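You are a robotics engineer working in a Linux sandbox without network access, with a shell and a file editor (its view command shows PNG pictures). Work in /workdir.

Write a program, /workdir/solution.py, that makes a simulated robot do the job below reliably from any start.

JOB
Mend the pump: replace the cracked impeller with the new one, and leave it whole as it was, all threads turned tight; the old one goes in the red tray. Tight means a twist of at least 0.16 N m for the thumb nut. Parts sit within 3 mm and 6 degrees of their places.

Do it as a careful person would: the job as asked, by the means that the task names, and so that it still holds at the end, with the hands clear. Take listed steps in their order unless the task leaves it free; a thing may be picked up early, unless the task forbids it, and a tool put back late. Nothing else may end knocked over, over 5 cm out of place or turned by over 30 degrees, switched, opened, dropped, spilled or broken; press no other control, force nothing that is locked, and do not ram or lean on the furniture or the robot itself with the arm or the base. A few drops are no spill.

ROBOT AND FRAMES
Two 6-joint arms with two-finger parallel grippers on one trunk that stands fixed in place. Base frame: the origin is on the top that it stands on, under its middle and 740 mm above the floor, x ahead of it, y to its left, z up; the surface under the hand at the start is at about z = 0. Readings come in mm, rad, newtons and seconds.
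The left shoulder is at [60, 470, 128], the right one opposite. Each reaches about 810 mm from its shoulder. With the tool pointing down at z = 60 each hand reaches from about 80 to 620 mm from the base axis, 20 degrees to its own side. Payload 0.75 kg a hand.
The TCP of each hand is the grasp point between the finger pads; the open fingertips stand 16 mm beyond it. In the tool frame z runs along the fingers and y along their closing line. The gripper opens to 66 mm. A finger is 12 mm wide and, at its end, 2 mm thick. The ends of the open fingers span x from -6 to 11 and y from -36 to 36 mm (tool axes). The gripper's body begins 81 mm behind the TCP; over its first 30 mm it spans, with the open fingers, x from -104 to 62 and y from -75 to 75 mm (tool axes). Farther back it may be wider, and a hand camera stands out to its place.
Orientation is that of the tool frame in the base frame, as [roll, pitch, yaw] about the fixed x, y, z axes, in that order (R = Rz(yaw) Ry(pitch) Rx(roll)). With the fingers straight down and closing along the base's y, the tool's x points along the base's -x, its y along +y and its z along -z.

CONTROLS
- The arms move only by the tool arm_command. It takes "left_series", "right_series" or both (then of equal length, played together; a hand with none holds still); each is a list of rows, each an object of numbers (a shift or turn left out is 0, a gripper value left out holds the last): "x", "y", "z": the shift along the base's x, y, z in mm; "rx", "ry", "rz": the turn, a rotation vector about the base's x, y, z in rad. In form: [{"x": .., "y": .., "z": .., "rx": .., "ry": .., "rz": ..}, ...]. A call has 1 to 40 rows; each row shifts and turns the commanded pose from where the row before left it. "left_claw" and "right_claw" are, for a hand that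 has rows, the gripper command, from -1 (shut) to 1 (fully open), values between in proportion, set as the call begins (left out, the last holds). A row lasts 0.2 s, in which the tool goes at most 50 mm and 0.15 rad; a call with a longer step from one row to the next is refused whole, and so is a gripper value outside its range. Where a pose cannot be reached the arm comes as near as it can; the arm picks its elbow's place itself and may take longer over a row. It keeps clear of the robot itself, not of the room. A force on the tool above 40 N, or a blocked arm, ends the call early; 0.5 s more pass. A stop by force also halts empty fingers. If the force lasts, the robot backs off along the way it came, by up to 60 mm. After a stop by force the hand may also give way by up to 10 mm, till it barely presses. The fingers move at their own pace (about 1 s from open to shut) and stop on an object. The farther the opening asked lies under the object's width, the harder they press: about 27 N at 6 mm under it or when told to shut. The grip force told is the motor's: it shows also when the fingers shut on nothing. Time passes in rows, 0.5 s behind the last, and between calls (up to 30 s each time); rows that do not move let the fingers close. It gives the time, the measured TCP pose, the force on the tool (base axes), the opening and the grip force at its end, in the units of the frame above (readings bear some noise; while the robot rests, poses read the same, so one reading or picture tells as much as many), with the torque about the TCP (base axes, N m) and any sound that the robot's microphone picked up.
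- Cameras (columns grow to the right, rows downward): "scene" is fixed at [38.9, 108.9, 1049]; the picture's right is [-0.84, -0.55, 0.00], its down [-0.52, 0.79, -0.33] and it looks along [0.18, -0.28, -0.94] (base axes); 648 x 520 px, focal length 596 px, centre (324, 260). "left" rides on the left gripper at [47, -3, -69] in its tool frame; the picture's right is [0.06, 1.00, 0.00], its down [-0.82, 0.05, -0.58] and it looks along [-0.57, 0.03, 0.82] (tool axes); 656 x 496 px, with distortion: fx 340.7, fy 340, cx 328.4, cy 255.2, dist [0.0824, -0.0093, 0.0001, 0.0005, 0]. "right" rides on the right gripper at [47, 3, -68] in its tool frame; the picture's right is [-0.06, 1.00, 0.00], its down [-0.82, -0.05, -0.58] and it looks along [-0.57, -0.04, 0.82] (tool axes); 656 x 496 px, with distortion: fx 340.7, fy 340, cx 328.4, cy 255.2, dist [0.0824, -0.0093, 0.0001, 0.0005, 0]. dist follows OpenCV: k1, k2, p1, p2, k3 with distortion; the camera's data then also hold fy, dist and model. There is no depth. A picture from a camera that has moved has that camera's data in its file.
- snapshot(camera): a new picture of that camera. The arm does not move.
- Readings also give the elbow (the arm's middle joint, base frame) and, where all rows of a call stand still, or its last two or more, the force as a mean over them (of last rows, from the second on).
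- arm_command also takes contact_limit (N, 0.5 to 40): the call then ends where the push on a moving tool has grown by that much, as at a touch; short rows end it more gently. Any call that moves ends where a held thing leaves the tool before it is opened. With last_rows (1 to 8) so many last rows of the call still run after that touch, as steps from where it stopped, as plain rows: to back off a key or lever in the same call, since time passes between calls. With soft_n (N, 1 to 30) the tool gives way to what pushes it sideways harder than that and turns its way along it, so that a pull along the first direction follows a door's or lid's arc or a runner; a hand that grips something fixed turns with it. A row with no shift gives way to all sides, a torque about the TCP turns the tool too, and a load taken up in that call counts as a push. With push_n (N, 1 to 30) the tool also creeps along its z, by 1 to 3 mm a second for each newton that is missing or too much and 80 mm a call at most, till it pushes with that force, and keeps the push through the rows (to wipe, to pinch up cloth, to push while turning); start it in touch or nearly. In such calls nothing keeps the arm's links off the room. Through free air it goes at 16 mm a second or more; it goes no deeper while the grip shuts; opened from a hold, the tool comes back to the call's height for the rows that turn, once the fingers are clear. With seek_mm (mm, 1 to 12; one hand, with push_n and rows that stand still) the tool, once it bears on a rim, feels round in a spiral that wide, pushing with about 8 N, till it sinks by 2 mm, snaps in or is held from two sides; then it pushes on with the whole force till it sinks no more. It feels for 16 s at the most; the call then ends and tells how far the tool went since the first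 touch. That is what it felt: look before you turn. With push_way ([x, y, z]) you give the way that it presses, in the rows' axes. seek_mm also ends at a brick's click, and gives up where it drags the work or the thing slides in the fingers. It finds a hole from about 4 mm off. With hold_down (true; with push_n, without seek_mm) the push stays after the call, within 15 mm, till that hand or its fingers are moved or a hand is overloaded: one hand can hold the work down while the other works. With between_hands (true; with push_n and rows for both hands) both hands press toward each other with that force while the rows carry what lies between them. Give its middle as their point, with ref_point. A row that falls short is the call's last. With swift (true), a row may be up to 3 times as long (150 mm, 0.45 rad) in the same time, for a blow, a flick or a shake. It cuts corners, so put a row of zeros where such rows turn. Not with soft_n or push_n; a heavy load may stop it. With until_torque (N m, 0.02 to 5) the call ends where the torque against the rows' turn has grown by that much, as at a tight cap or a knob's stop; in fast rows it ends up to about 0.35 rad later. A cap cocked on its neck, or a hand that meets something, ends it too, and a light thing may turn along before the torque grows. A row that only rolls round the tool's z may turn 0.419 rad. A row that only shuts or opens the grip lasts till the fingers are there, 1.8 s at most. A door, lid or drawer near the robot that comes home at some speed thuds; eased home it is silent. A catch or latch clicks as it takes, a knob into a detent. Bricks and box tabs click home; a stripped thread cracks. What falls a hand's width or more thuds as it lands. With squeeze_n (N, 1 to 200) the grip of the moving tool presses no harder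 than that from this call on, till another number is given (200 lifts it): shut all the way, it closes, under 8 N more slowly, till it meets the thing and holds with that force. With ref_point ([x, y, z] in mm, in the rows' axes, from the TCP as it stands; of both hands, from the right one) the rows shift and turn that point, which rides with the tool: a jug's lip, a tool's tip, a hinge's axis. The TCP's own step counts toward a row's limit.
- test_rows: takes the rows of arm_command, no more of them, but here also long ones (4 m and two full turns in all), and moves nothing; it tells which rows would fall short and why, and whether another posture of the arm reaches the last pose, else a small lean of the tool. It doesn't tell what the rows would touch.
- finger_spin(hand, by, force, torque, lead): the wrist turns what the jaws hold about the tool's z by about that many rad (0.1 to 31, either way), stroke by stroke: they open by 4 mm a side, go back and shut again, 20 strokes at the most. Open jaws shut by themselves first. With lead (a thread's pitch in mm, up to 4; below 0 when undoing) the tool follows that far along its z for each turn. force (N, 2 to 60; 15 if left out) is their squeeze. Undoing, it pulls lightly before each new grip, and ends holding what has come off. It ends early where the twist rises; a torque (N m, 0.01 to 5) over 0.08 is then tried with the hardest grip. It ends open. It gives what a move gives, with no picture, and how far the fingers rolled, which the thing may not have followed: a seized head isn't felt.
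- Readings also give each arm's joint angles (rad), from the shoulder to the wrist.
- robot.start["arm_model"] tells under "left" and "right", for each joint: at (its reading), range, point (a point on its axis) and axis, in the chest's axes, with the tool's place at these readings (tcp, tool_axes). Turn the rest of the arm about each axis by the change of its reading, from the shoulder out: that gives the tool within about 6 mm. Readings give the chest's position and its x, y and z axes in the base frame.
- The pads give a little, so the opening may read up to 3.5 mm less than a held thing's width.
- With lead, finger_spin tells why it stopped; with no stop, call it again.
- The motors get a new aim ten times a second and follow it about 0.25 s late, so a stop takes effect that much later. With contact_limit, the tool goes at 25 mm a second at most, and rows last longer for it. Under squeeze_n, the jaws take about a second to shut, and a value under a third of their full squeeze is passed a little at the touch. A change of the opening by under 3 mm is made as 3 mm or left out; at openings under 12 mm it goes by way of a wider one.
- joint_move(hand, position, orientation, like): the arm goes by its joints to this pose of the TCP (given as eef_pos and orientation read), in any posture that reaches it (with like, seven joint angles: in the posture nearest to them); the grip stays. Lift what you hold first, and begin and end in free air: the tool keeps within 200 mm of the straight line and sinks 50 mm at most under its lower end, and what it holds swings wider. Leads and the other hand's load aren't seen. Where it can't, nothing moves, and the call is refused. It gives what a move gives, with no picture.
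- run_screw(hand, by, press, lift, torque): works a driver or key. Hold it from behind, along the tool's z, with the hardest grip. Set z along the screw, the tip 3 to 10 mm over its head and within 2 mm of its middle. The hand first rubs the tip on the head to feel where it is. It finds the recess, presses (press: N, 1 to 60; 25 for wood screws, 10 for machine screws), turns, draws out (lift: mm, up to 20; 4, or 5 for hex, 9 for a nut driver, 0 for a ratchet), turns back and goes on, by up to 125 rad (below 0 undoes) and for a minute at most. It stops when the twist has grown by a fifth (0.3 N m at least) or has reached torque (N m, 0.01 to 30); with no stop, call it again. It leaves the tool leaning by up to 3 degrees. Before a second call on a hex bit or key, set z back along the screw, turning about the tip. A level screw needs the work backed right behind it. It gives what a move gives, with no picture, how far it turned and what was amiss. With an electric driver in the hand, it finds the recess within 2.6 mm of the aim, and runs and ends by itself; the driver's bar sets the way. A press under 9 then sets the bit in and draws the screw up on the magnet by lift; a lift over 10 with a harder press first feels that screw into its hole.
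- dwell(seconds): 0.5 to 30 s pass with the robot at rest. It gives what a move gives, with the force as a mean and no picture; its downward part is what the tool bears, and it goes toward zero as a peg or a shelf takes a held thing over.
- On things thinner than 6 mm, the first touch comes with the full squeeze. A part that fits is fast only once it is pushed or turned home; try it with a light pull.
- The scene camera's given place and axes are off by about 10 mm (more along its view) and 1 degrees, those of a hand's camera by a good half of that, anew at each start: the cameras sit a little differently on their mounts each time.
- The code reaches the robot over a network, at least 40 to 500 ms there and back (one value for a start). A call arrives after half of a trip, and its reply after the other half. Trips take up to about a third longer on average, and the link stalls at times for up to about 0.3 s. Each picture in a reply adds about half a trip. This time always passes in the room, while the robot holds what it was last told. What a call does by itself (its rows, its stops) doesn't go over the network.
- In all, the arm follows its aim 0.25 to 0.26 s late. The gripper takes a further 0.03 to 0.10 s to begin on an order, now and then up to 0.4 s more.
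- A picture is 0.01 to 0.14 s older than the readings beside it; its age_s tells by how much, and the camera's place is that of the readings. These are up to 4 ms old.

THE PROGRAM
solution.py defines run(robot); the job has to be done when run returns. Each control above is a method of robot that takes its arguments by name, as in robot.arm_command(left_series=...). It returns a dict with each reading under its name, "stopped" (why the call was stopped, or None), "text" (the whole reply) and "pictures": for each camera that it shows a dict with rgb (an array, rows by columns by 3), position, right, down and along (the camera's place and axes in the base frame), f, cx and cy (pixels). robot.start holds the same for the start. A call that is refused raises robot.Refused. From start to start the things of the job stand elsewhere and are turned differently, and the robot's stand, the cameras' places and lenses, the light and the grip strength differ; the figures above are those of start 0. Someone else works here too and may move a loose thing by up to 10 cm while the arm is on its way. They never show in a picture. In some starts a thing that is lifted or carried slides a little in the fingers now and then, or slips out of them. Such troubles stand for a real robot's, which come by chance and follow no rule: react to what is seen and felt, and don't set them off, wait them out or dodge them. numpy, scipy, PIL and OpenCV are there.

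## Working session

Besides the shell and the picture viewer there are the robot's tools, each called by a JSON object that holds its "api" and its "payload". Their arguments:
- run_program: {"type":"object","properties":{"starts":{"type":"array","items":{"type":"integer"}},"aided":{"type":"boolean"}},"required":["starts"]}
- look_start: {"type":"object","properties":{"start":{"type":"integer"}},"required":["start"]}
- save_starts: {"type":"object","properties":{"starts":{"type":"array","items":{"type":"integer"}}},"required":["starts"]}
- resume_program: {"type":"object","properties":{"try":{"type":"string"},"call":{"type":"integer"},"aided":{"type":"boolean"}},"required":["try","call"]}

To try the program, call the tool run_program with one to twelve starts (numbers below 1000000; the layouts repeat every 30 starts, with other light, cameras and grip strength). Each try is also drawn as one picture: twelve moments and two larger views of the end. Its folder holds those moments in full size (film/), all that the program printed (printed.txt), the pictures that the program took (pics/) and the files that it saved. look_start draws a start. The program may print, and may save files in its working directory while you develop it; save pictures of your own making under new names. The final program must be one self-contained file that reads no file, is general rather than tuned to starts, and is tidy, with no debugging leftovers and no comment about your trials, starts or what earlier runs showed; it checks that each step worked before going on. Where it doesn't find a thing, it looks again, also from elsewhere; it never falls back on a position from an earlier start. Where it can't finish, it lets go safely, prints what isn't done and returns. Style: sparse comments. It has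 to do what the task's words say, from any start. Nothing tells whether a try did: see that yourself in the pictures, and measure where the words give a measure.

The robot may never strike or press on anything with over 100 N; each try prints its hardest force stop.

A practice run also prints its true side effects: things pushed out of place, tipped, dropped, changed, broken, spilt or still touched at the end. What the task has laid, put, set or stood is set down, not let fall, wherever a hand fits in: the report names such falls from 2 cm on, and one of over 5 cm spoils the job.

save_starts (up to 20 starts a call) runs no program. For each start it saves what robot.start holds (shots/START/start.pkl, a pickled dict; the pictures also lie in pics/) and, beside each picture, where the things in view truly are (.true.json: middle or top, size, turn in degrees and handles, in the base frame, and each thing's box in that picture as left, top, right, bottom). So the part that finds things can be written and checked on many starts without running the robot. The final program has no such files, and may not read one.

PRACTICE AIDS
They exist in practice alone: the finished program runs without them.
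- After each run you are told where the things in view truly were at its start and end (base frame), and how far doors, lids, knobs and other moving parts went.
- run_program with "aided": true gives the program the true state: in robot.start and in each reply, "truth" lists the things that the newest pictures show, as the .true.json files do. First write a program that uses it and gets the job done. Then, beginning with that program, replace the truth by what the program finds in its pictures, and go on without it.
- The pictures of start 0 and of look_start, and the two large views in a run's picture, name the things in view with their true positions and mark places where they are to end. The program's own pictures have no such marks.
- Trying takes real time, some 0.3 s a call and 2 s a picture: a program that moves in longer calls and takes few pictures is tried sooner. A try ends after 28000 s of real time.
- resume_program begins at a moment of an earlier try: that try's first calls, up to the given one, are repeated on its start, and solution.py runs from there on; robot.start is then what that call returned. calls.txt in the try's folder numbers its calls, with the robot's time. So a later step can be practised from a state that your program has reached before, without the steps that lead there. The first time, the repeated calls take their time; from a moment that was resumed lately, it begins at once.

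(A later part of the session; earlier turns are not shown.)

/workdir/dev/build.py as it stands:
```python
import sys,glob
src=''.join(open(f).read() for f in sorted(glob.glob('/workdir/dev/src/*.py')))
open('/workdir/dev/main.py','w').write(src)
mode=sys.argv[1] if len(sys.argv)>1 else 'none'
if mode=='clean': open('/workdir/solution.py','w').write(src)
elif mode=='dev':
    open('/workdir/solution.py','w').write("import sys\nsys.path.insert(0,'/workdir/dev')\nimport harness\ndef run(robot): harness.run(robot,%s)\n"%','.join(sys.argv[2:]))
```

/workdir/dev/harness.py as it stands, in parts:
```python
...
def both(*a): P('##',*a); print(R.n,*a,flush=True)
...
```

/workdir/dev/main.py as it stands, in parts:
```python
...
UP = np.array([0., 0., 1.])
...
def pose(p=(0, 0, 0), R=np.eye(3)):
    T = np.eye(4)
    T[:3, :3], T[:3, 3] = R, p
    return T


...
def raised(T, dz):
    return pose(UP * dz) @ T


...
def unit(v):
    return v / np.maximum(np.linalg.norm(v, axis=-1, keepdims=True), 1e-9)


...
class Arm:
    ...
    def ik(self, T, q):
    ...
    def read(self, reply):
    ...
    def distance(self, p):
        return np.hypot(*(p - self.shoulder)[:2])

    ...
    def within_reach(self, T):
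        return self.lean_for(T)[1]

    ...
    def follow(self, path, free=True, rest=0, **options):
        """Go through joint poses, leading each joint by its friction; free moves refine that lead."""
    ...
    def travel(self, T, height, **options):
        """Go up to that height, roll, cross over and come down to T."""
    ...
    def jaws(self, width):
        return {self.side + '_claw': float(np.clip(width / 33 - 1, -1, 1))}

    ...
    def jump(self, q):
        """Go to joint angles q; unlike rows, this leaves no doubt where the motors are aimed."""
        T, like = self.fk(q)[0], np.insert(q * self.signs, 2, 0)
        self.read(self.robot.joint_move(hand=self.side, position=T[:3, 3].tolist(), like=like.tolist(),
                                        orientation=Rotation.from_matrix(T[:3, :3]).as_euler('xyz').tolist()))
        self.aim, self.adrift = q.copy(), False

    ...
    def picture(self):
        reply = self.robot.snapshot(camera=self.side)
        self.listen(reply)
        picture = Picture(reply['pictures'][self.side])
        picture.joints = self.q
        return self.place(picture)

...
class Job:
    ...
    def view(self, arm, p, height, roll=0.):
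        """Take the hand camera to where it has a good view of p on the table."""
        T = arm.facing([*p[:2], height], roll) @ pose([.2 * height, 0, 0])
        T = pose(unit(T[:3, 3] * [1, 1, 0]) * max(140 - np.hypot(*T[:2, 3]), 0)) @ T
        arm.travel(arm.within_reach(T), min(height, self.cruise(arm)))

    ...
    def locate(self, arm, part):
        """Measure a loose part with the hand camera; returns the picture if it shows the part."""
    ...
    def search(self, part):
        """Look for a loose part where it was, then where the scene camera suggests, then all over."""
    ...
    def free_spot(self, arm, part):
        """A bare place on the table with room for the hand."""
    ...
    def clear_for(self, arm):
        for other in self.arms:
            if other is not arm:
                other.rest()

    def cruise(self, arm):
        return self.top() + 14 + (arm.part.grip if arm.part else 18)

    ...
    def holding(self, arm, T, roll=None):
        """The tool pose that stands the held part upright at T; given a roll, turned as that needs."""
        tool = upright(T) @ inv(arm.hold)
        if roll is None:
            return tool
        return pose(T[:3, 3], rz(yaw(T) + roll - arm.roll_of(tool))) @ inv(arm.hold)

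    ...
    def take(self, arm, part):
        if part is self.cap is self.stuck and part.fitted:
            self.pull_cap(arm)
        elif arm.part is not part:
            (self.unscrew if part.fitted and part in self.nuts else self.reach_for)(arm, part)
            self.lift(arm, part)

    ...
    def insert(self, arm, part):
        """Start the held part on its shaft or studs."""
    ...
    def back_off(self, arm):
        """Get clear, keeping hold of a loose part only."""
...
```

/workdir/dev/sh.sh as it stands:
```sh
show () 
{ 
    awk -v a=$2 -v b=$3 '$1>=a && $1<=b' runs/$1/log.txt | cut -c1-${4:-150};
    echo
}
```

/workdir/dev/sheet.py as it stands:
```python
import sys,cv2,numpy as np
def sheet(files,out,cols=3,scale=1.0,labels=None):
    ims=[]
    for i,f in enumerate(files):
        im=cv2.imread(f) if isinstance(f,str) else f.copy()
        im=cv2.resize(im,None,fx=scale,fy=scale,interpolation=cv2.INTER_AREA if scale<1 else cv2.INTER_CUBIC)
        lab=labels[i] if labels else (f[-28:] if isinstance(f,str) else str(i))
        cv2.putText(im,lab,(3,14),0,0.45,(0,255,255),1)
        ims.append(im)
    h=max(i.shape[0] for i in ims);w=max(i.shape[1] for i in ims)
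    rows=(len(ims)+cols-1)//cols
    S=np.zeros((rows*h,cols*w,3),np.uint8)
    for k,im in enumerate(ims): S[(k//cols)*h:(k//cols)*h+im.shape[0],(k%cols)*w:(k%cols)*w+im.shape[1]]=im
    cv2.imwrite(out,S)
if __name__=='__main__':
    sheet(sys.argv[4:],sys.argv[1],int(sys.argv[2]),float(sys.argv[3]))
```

View /workdir/runs/045_start123/film.png

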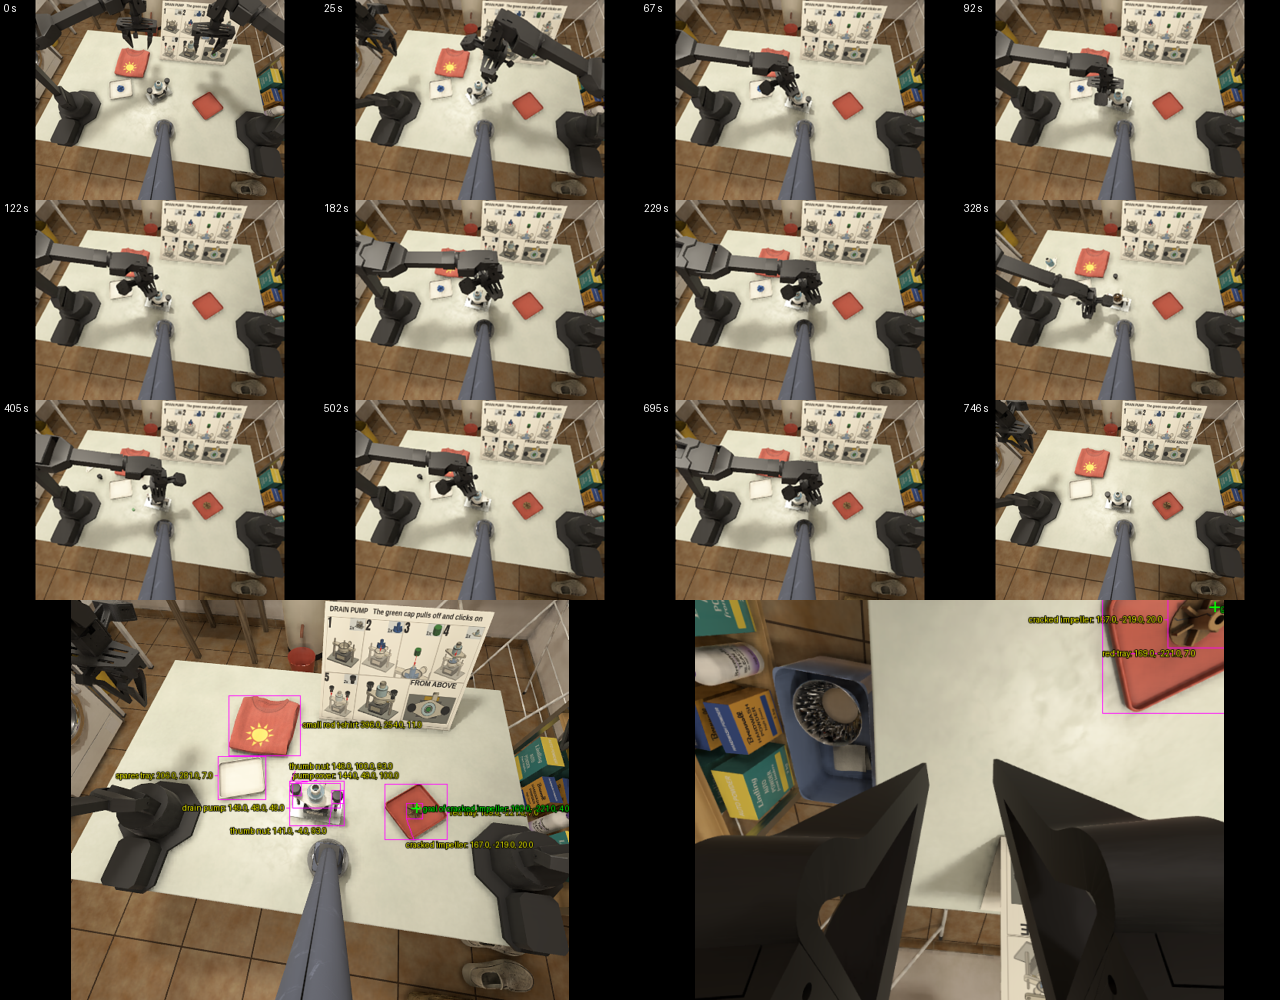

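```bash
cd /workdir; cat > dev/an29.py <<'E'
import glob,re,pickle,sys
import numpy as np
sys.path.insert(0,'/workdir/dev')
for d in sorted(glob.glob('/workdir/runs/044_*')+glob.glob('/workdir/runs/031_*')):
    L=open(d+'/log.txt').read().split('\n')
    idx=[i for i,l in enumerate(L) if '== fit thumb' in l]+[len(L)]
    out=[]
    for a,b in zip(idx,idx[1:]):
        seg=L[a:b]
        rolls=[(float(m[1]),float(m[2]),float(m[3])) for l in seg if (m:=re.search(r'roll (\S+) at (\S+) twist (\S+)',l))]
        looks=[l for l in seg if ' look ' in l]; meas=[l for l in seg if 'measure' in l]
        if not looks or not meas: continue
        pm=re.search(r'drain_p\[(.*?)\]/(-?\d+)',looks[-1]); nuts=re.findall(r'thumb_n\[(.*?)\]/(-?\d+)/(\d+)',meas[-1])
        if not pm: continue
        rel=[(int(n[1])-int(pm[2])+180)%360-180 for n in nuts if n[0].endswith('93')]
        out.append('%s last %s'%(rel,[r[2] for r in rolls[-6:]]))
    print(d[-12:],' | '.join(out))
E
python dev/an29.py
```

```text
031_start105 [-134] last [0.03, 0.03, 0.0, 0.11, 0.17, 0.33] | [-134, 74] last [0.06, -0.01, 0.05, 0.12, 0.23, 0.37]
031_start106 [-110] last [0.07, 0.02, 0.0, 0.08, 0.25, 0.35] | [-109, -107] last [0.03, 0.03, 0.1, 0.18, 0.26, 0.4]
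031_start107 [-103] last [0.01, 0.02, 0.04, 0.05, 0.09, 0.31] | [-103, -169] last [0.02, 0.02, 0.06, 0.08, 0.28, 0.33]
031_start109 
031_start110 [-105] last [0.01, 0.01, -0.01, 0.02, 0.08, 0.33] | [-105, -110] last [0.0, 0.07, 0.03, 0.11, 0.19, 0.4]
031_start112 [-100] last [0.04, 0.04, 0.0, 0.02, 0.09, 0.35] | [-100, -106] last [0.07, 0.02, 0.04, 0.1, 0.24, 0.31]
031_start113 [-106] last [0.01, 0.02, 0.07, 0.08, 0.04, 0.32] | [-106, -110] last [0.07, 0.01, 0.03, 0.11, 0.21, 0.37]
031_start114 [-107] last [0.06, 0.03, 0.04, 0.06, 0.21, 0.43] | [-107, -103] last [0.05, 0.0, 0.02, 0.08, 0.29, 0.35]
031_start115 [-145] last [0.07, 0.04, 0.04, 0.09, 0.26, 0.35] | [-145, -105] last [0.04, 0.03, 0.05, 0.12, 0.16, 0.34]
/031_start94 [-109] last [0.03, 0.05, 0.02, 0.11, 0.21, 0.33] | [-109, 167] last [0.02, 0.0, 0.12, 0.25, 0.3, 0.36]
/031_start95 [-105] last [0.02, 0.03, 0.04, 0.09, 0.28, 0.39] | [-106, -111] last [0.03, 0.03, 0.02, 0.14, 0.21, 0.32]
/031_start98 
044_start107 [-107] last [0.07, 0.05, 0.06, 0.05, 0.26, 0.37] | [-106, -129] last [0.02, 0.06, 0.04, 0.16, 0.3, 0.39]
044_start109 [-101] last [-0.01, 0.06, 0.05, 0.29, 0.3, 0.35] | [-101, -105] last [0.04, 0.04, 0.06, 0.13, 0.21, 0.36]
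044_start110 [-110] last [-0.01, 0.04, 0.05, 0.1, 0.22, 0.34] | [-109, -108] last [0.04, 0.04, 0.05, 0.11, 0.24, 0.33]
/044_start81 [-104] last [0.0, 0.02, 0.06, 0.28, 0.3, 0.32] | [-104, -99] last [0.05, 0.04, 0.04, 0.14, 0.22, 0.38]
/044_start86 [-111] last [0.08, 0.03, 0.03, 0.09, 0.26, 0.35] | [-111, -114] last [0.01, 0.03, 0.06, 0.07, 0.25, 0.39]
/044_start87 [-125] last [0.0, 0.01, 0.06, 0.07, 0.24, 0.37] | [-125, -100] last [0.03, 0.01, 0.03, 0.15, 0.26, 0.38]
/044_start88 [-153] last [0.03, 0.03, -0.01, 0.04, 0.26, 0.34] | [-153, -99] last [-0.01, 0.06, 0.06, 0.04, 0.14, 0.32]
/044_start89 [-103] last [0.0, 0.02, 0.05, 0.08, 0.26, 0.33] | [-103, -109] last [0.02, 0.04, 0.02, 0.1, 0.16, 0.34]
/044_start90 [-105] last [0.0, 0.05, 0.02, 0.11, 0.22, 0.37] | [-105, -82] last [-0.02, 0.04, 0.07, 0.05, 0.09, 0.34]
/044_start91 [-105] last [0.02, 0.04, 0.09, 0.3, 0.28, 0.43] | [-104, -107] last [0.02, 0.05, 0.07, 0.04, 0.15, 0.36]
/044_start93 [-106] last [0.04, 0.04, 0.07, 0.11, 0.19, 0.36] | [-106, -115] last [0.02, 0.06, 0.02, 0.15, 0.23, 0.34]
/044_start98 [-104] last [0.06, 0.03, 0.04, 0.11, 0.17, 0.36] | [-104, -105] last [0.04, 0.03, 0.06, 0.11, 0.17, 0.34]
```

```bash
cd /workdir; grep -n "##" runs/044_*/log.txt runs/031_*/log.txt runs/024_*/log.txt | grep -v "end;" | cut -c1-150; . dev/sh.sh; grep -n -B8 -A3 "arm was stopped" runs/044_start86/log.txt runs/044_start88/log.txt | cut -d/ -f2- | cut -c1-230
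```

```text
runs/044_start107/log.txt:237:176  320 ## Trouble: the hand does not get round the new impeller.
runs/044_start109/log.txt:275:219  374 ## Trouble: the hand does not get round the shaft cap.
runs/044_start110/log.txt:242:187  318 ## Trouble: the hand does not get round the new impeller.
runs/044_start86/log.txt:80: 63  121 ## Trouble: the left arm was stopped.
runs/044_start86/log.txt:110: 84  149 ## Trouble: the left arm was stopped.
runs/044_start88/log.txt:472:379  692 ## Trouble: the left arm was stopped.
runs/044_start90/log.txt:243:178  304 ## Trouble: the hand does not get round the new impeller.
runs/044_start91/log.txt:265:199  363 ## Trouble: the new impeller is not on its seat.
runs/044_start91/log.txt:281:208  374 ## Trouble: the new impeller is not on the pump.
runs/044_start91/log.txt:394:286  473 ## Trouble: the hand does not get round the thumb nut.
runs/044_start91/log.txt:414:297  495 ## Trouble: the thumb nut is not where it was.
runs/031_start105/log.txt:351:266  463 ## Trouble: the cover sticks.
runs/031_start105/log.txt:377:281  482 ## Trouble: the pump is not where it was.
runs/031_start106/log.txt:339:267  471 ## Trouble: the pump is not where it was.
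runs/031_start106/log.txt:402:318  545 ## Trouble: the pump is not where it was.
runs/031_start106/log.txt:425:333  570 ## Trouble: the pump is not where it was.
runs/031_start106/log.txt:443:344  590 ## Trouble: the pump is not where it was.
runs/031_start107/log.txt:347:279  438 ## Trouble: the cover sticks.
runs/031_start107/log.txt:388:313  470 ## Trouble: the pump is not where it was.
runs/031_start109/log.txt:181:147  275 ## Trouble: the pump comes up with the shaft cap.
runs/031_start109/log.txt:207:166  298 ## Trouble: the pump comes up with the shaft cap.
runs/031_start109/log.txt:232:184  322 ## Trouble: the pump comes up with the shaft cap.
runs/031_start109/log.txt:258:207  350 ## Trouble: the pump comes up with the shaft cap.
runs/031_start109/log.txt:283:225  375 ## Trouble: the pump comes up with the shaft cap.
runs/031_start109/log.txt:309:244  401 ## Trouble: the pump comes up with the shaft cap.
runs/031_start109/log.txt:310:244  401 ## Stopped: could not take off the shaft cap. Not done: take off the shaft cap, discard the cracked impeller, f
runs/031_start110/log.txt:332:254  396 ## Trouble: the cover sticks.
runs/031_start110/log.txt:359:269  413 ## Trouble: the pump is not where it was.
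runs/031_start112/log.txt:339:253  441 ## Trouble: the pump is not where it was.
runs/031_start113/log.txt:340:258  426 ## Trouble: the cover sticks.
runs/031_start113/log.txt:376:284  455 ## Trouble: the cover sticks.
runs/031_start113/log.txt:404:303  477 ## Trouble: the pump is not where it was.
runs/031_start114/log.txt:331:253  516 ## Trouble: the pump is not where it was.
runs/031_start115/log.txt:340:271  476 ## Trouble: the pump is not where it was.
runs/031_start94/log.txt:126:103  203 ## Trouble: the pump is not where it was.
runs/031_start94/log.txt:359:270  435 ## Trouble: the pump is not where it was.
runs/031_start95/log.txt:334:257  420 ## Trouble: the pump is not where it was.
runs/031_start98/log.txt:183:153  299 ## Trouble: the pump comes up with the shaft cap.
runs/031_start98/log.txt:211:175  326 ## Trouble: the pump comes up with the shaft cap.
runs/031_start98/log.txt:236:193  350 ## Trouble: the pump comes up with the shaft cap.
runs/031_start98/log.txt:261:211  375 ## Trouble: the pump comes up with the shaft cap.
runs/031_start98/log.txt:287:231  402 ## Trouble: the pump comes up with the shaft cap.
runs/031_start98/log.txt:311:247  425 ## Trouble: the right arm was stopped.
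runs/031_start98/log.txt:312:247  425 ## Stopped: could not take off the shaft cap. Not done: take off the shaft cap, discard the cracked impeller, fi
runs/024_start60/log.txt:260:206  344 ## Trouble: the new impeller is not on its seat.
runs/024_start64/log.txt:86: 71  141 ## Trouble: the right hand cannot reach [ 225. -400.  249.].
runs/024_start64/log.txt:90: 71  141 ## Trouble: the right hand cannot reach [ 225. -400.  249.].
runs/024_start64/log.txt:94: 71  141 ## Trouble: the right hand cannot reach [ 225. -400.  249.].
runs/024_start64/log.txt:98: 71  141 ## Trouble: the right hand cannot reach [ 225. -400.  249.].
runs/024_start64/log.txt:102: 71  141 ## Trouble: the right hand cannot reach [ 225. -400.  249.].
runs/024_start64/log.txt:106: 71  141 ## Trouble: the right hand cannot reach [ 225. -400.  249.].
runs/024_start64/log.txt:107: 71  141 ## Stopped: could not take off the thumb nut. Not done: take off the thumb nut, take off the cover, take off the
runs/024_start65/log.txt:387:323  489 ## Trouble: the pump has moved under the hand.
runs/024_start65/log.txt:413:341  517 ## Trouble: the fingers lost the thumb nut.
runs/024_start65/log.txt:437:358  545 ## Trouble: the fingers lost the thumb nut.
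runs/024_start65/log.txt:462:376  573 ## Trouble: the fingers lost the thumb nut.
runs/024_start65/log.txt:487:394  602 ## Trouble: the fingers lost the thumb nut.
runs/024_start65/log.txt:513:413  631 ## Trouble: the fingers lost the thumb nut.
runs/024_start65/log.txt:514:413  631 ## Stopped: could not fit the thumb nut. Not done: fit the thumb nut, fit the thumb nut
runs/024_start68/log.txt:181:141  272 ## Trouble: the pump comes up with the shaft cap.
runs/024_start68/log.txt:203:158  294 ## Trouble: the pump comes up with the shaft cap.
runs/024_start68/log.txt:225:175  317 ## Trouble: the pump comes up with the shaft cap.
runs/024_start68/log.txt:247:192  340 ## Trouble: the pump comes up with the shaft cap.
runs/024_start68/log.txt:270:211  366 ## Trouble: the pump comes up with the shaft cap.
runs/024_start68/log.txt:292:228  390 ## Trouble: the pump comes up with the shaft cap.
runs/024_start68/log.txt:293:228  390 ## Stopped: could not take off the shaft cap. Not done: take off the shaft cap, discard the cracked impeller, fi
runs/024_start71/log.txt:257:210  385 ## Trouble: the new impeller is not on its seat.
runs/024_start73/log.txt:436:379  770 ## Trouble: the thumb nut is not where it was.
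044_start86/log.txt-72- 60  114   lift
044_start86/log.txt-73- 61  115    move [183.9  15.5 132.7] err [-0.5  1.7 -2.   0.2 -0.  -0. ] push -1.3
044_start86/log.txt-74- 62  115    check_hold sc 0.86 hold [-0.1  0.1 33.8] tilt 0.1 op 25.3 thumb_n[174,8,117]/-21/1 thumb_n[149,-90,93]/-103/0
044_start86/log.txt-75- 62  115    check_hold sc 0.86 hold [-0.1  0.1 33.8] tilt 0.1 op 25.3 thumb_n[174,8,117]/-21/1 thumb_n[149,-90,93]/-103/0
044_start86/log.txt-76- 62  115    look l sc 0.93 [170.9 -34.    0.1] yaw -103.7 tilt 0.0 tcp [184.3  13.8 134.7] drain_p[166,-41,49]/-103/0
044_start86/log.txt-77- 62  115   spot [296.  52.]
044_start86/log.txt-78- 62  115   carry
044_start86/log.txt-79- 63  121 !! arm_command ['stopped in row 22 (left hand): the held thing left the tool; the commanded pose is now the measured one']
044_start86/log.txt:80: 63  121 ## Trouble: the left arm was stopped.
044_start86/log.txt-81- 63  121   recover
044_start86/log.txt-82- 63  121   back_off
044_start86/log.txt-83- 66  125    move [296.5  50.1 160.3] err [ -1.9   3.1 -12.    1.3   0.9  -0.2] push -1.8
--
044_start86/log.txt-102- 79  142    settle 1 [ 0.4 -1.1  0.8 -0.   0.   0.1] -> [ 0.6 -0.6  1.8  0.2 -0.1  0. ]
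044_start86/log.txt-103- 80  142   grip
044_start86/log.txt-104- 81  144   lift
044_start86/log.txt-105- 82  146    move [295.5  53.3  57.5] err [ 1.4  0.8 -0.5  0.2 -0.3 -0.2] push -2.9
044_start86/log.txt-106- 83  146    check_hold sc 0.83 hold [-1.1  0.1 31.3] tilt -0.1 op 25.3 thumb_n[284,47,42]/-163/0 thumb_n[149,-90,93]/-103/0
044_start86/log.txt-107- 83  146   spot [296.  52.]
044_start86/log.txt-108- 83  146   carry
044_start86/log.txt-109- 84  149 !! arm_command ['heard: thud', 'stopped in row 14 (left hand): the held thing left the tool; the commanded pose is now the measured one']
044_start86/log.txt:110: 84  149 ## Trouble: the left arm was stopped.
044_start86/log.txt-111- 84  149   recover
044_start86/log.txt-112- 84  149   back_off
044_start86/log.txt-113- 87  154    move [297.5  52.9 160.3] err [ -1.9   2.8 -12.    1.4   0.9  -0.2] push -1.2
--
044_start88/log.txt-464-373  681    match thumb nut [161.7 114.9  -0.5] yaw 102 sc 0.81 share 1.00 thumb_n[296,108,93]/121/0 thumb_n[153,109,16]/-176/0
044_start88/log.txt-465-374  683    settle 1 [ 1.  -0.2 -0.3  0.   0.1  0.2] -> [ 0.5 -0.3  0.7  0.   0.2 -0. ]
044_start88/log.txt-466-375  684   grip
044_start88/log.txt-467-376  686   lift
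044_start88/log.txt-468-377  688    move [161.3 115.3  56.8] err [-0.2  0.  -0.2 -0.   0.2 -0.2] push -2.8
044_start88/log.txt-469-378  688    check_hold sc 0.81 hold [-0.7  0.  32.8] tilt -0.1 op 25.6 thumb_n[296,108,93]/121/0 thumb_n[153,109,41]/-176/0
044_start88/log.txt-470-378  688   insert
044_start88/log.txt-471-379  692 !! arm_command ['heard: thud', 'stopped in row 9 (left hand): the held thing left the tool; the commanded pose is now the measured one']
044_start88/log.txt:472:379  692 ## Trouble: the left arm was stopped.
044_start88/log.txt-473-379  692   recover
044_start88/log.txt-474-379  692   back_off
044_start88/log.txt-475-382  696    move [175.9 105.6 187.5] err [-0.1  1.  -6.3  1.   0.4  0.1] push -2.4
```

```bash
cd /workdir; grep -n "==" runs/044_start93/log.txt | cut -c1-80; ls runs/044_start93/*.pkl | tr '\n' ' '; cat > dev/x3.py <<'E'
def truth(part):
    job.arms[0].picture()
    P('TRUTH',tr(key(part)))
for part in (job.nuts[0],job.nuts[1],job.cap,job.new):
    for speed in (60.,120.,200.):
        try:
            arm=min(job.arms,key=lambda a:a.distance(part.T[:3,3]))
            job.clear_for(arm); job.take(arm,part)
            spot=job.free_spot(arm,part)
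            h=130+part.grip
            T=arm.within_reach(job.holding(arm,raised(spot,130),0.))
            way=unit(np.cross(UP,T[:3,3]-arm.shoulder))
            A=pose(-way*speed*.55)@T
            arm.travel(A,job.cruise(arm))
            path=[arm.ik(pose(way*speed*.2*k)@A,arm.q) for k in range(1,6)]
            try: arm.follow(path,**arm.jaws(part.width+16))
            except Trouble: pass
            arm.part=None; part.T=spot.copy(); part.floor=0.
            if arm.adrift: arm.jump(arm.q)
            job.view(arm,spot[:3,3],150)
            pic=arm.picture()
            both('drop',part.name,speed,spot[:2,3],tr(key(part)))
            if not job.locate(arm,part): both('not located'); break
            t=[t for t in R.truth if key(part) in t['name'] and 'tilt' in t and np.hypot(*(np.array(t['centre'][:2])-part.T[:2,3]))<30]
            if not t or t[0]['tilt']>20: both('toppled but matched'); break
        except Trouble as e:
            both('trouble',e); job.back_off(arm); break
E
grep "== fit new" runs/044_start93/log.txt
```

```text
26: 18   33 == take off thumb nut
84: 64  129 == take off thumb nut
144:110  224 == take off cover
169:127  251 == take off shaft cap
197:146  279 == discard cracked impeller
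228:170  316 == fit new impeller
269:203  356 == fit shaft cap
306:233  391 == fit cover
338:258  426 == fit thumb nut
428:339  548 == fit thumb nut
runs/044_start93/looks.pkl runs/044_start93/moves.pkl runs/044_start93/state110.pkl runs/044_start93/state127.pkl runs/044_start93/state146.pkl runs/044_start93/state170.pkl runs/044_start93/state18.pkl runs/044_start93/state203.pkl runs/044_start93/state233.pkl runs/044_start93/state258.pkl runs/044_start93/state339.pkl runs/044_start93/state419.pkl runs/044_start93/state64.pkl 170  316 == fit new impeller
```

```bash
cd /workdir; python dev/build.py dev resume=\'044_start93\' n=170 script=\'x3.py\'; cat solution.py
```

```text
import sys
sys.path.insert(0,'/workdir/dev')
import harness
def run(robot): harness.run(robot,resume='044_start93',n=170,script='x3.py')
```

{"api": "resume_program", "payload": {"try": "044_start93", "call": 170, "aided": true}}

```text
start 93: the program ran to its end; ended at 498 s after 134 calls; force stops 0; side effects: none; picture: runs/046_start93/film.png
truly, at the start (base frame, mm): drain pump middle [207.0, 58.0, 49.0], turned -49.0 degrees; new impeller middle [206.0, 281.0, 20.0], turned -162.0 degrees; pump cover middle [203.0, 55.0, 100.0], turned -49.0 degrees; shaft cap middle [203.0, 55.0, 96.0], turned -49.0 degrees; thumb nut middle [169.0, 94.0, 93.0], turned -49.0 degrees; thumb nut middle [237.0, 15.0, 93.0], turned -49.0 degrees; red tray top [169.0, -221.0, 4.0], turned -51.0 degrees; small red t-shirt middle [396.0, 254.0, 11.0], its own corners (two of the hem, then the upper outer ends) [[505.0, 281.0, 12.0], [505.0, 207.0, 8.0], [426.0, 188.0, 9.0], [424.0, 319.0, 11.0]], the middle of its top edge [508.0, 259.0, 8.0], 27% lying open; spares tray middle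 [206.0, 281.0, 7.0], turned -72.0 degrees; red tray middle [169.0, -221.0, 7.0], turned -51.0 degrees; pump leaflet middle [555.0, -123.0, 133.0], turned -89.0 degrees
truly, at the end (base frame, mm): drain pump middle [208.0, 59.0, 49.0], turned -48.0 degrees; new impeller middle [390.0, 412.0, 14.0], turned -135.0 degrees; pump cover middle [266.0, 458.0, 28.0], turned 19.0 degrees; shaft cap middle [-26.0, 204.0, 7.0], turned -53.0 degrees; thumb nut middle [130.0, 168.0, 16.0], turned -7.0 degrees; thumb nut middle [382.0, 359.0, 16.0], turned -60.0 degrees; cracked impeller middle [167.0, -219.0, 20.0], turned -54.0 degrees; red tray top [169.0, -221.0, 4.0], turned -51.0 degrees; small red t-shirt middle [396.0, 254.0, 11.0], its own corners (two of the hem, then the upper outer ends) [[505.0, 281.0, 12.0], [505.0, 207.0, 8.0], [426.0, 188.0, 9.0], [424.0, 319.0, 11.0]], the middle of its top edge [508.0, 259.0, 8.0], 27% lying open; spares tray middle [206.0, 281.0, 7.0], turned -72.0 degrees; red tray middle [169.0, -221.0, 7.0], turned -51.0 degrees
184 drop thumb nut 60.0 [132. 160.] thumb_n[132,167,16]/-8/180 thumb_n[351,88,16]/-120/0
185 toppled but matched
199 drop thumb nut 60.0 [388. 420.] thumb_n[132,167,16]/-8/180 thumb_n[387,394,16]/-75/0
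213 drop thumb nut 120.0 [388. 420.] thumb_n[132,167,16]/-8/180 thumb_n[382,359,16]/-60/0
214 not located
227 drop shaft cap 60.0 [ 76. 208.] shaft_c[49,210,7]/-69/0
243 drop shaft cap 120.0 [ 76. 208.] shaft_c[18,208,7]/-57/0
257 drop shaft cap 200.0 [ 76. 208.] shaft_c[-26,204,7]/-53/0
258 not located
273 drop new impeller 60.0 [84. 96.] new_imp[60,99,16]/155/0
288 drop new impeller 120.0 [212. 168.] new_imp[158,149,16]/180/0
303 drop new impeller 200.0 [388. 512.] new_imp[390,412,14]/-135/120
304 not located
304 end; real 517 s, pictures 45 todo 5
```

```bash
cd /workdir/dev; python lv.py 46.93 3 .9 184 199 213 227 273 303
```

```text
(no output)
```

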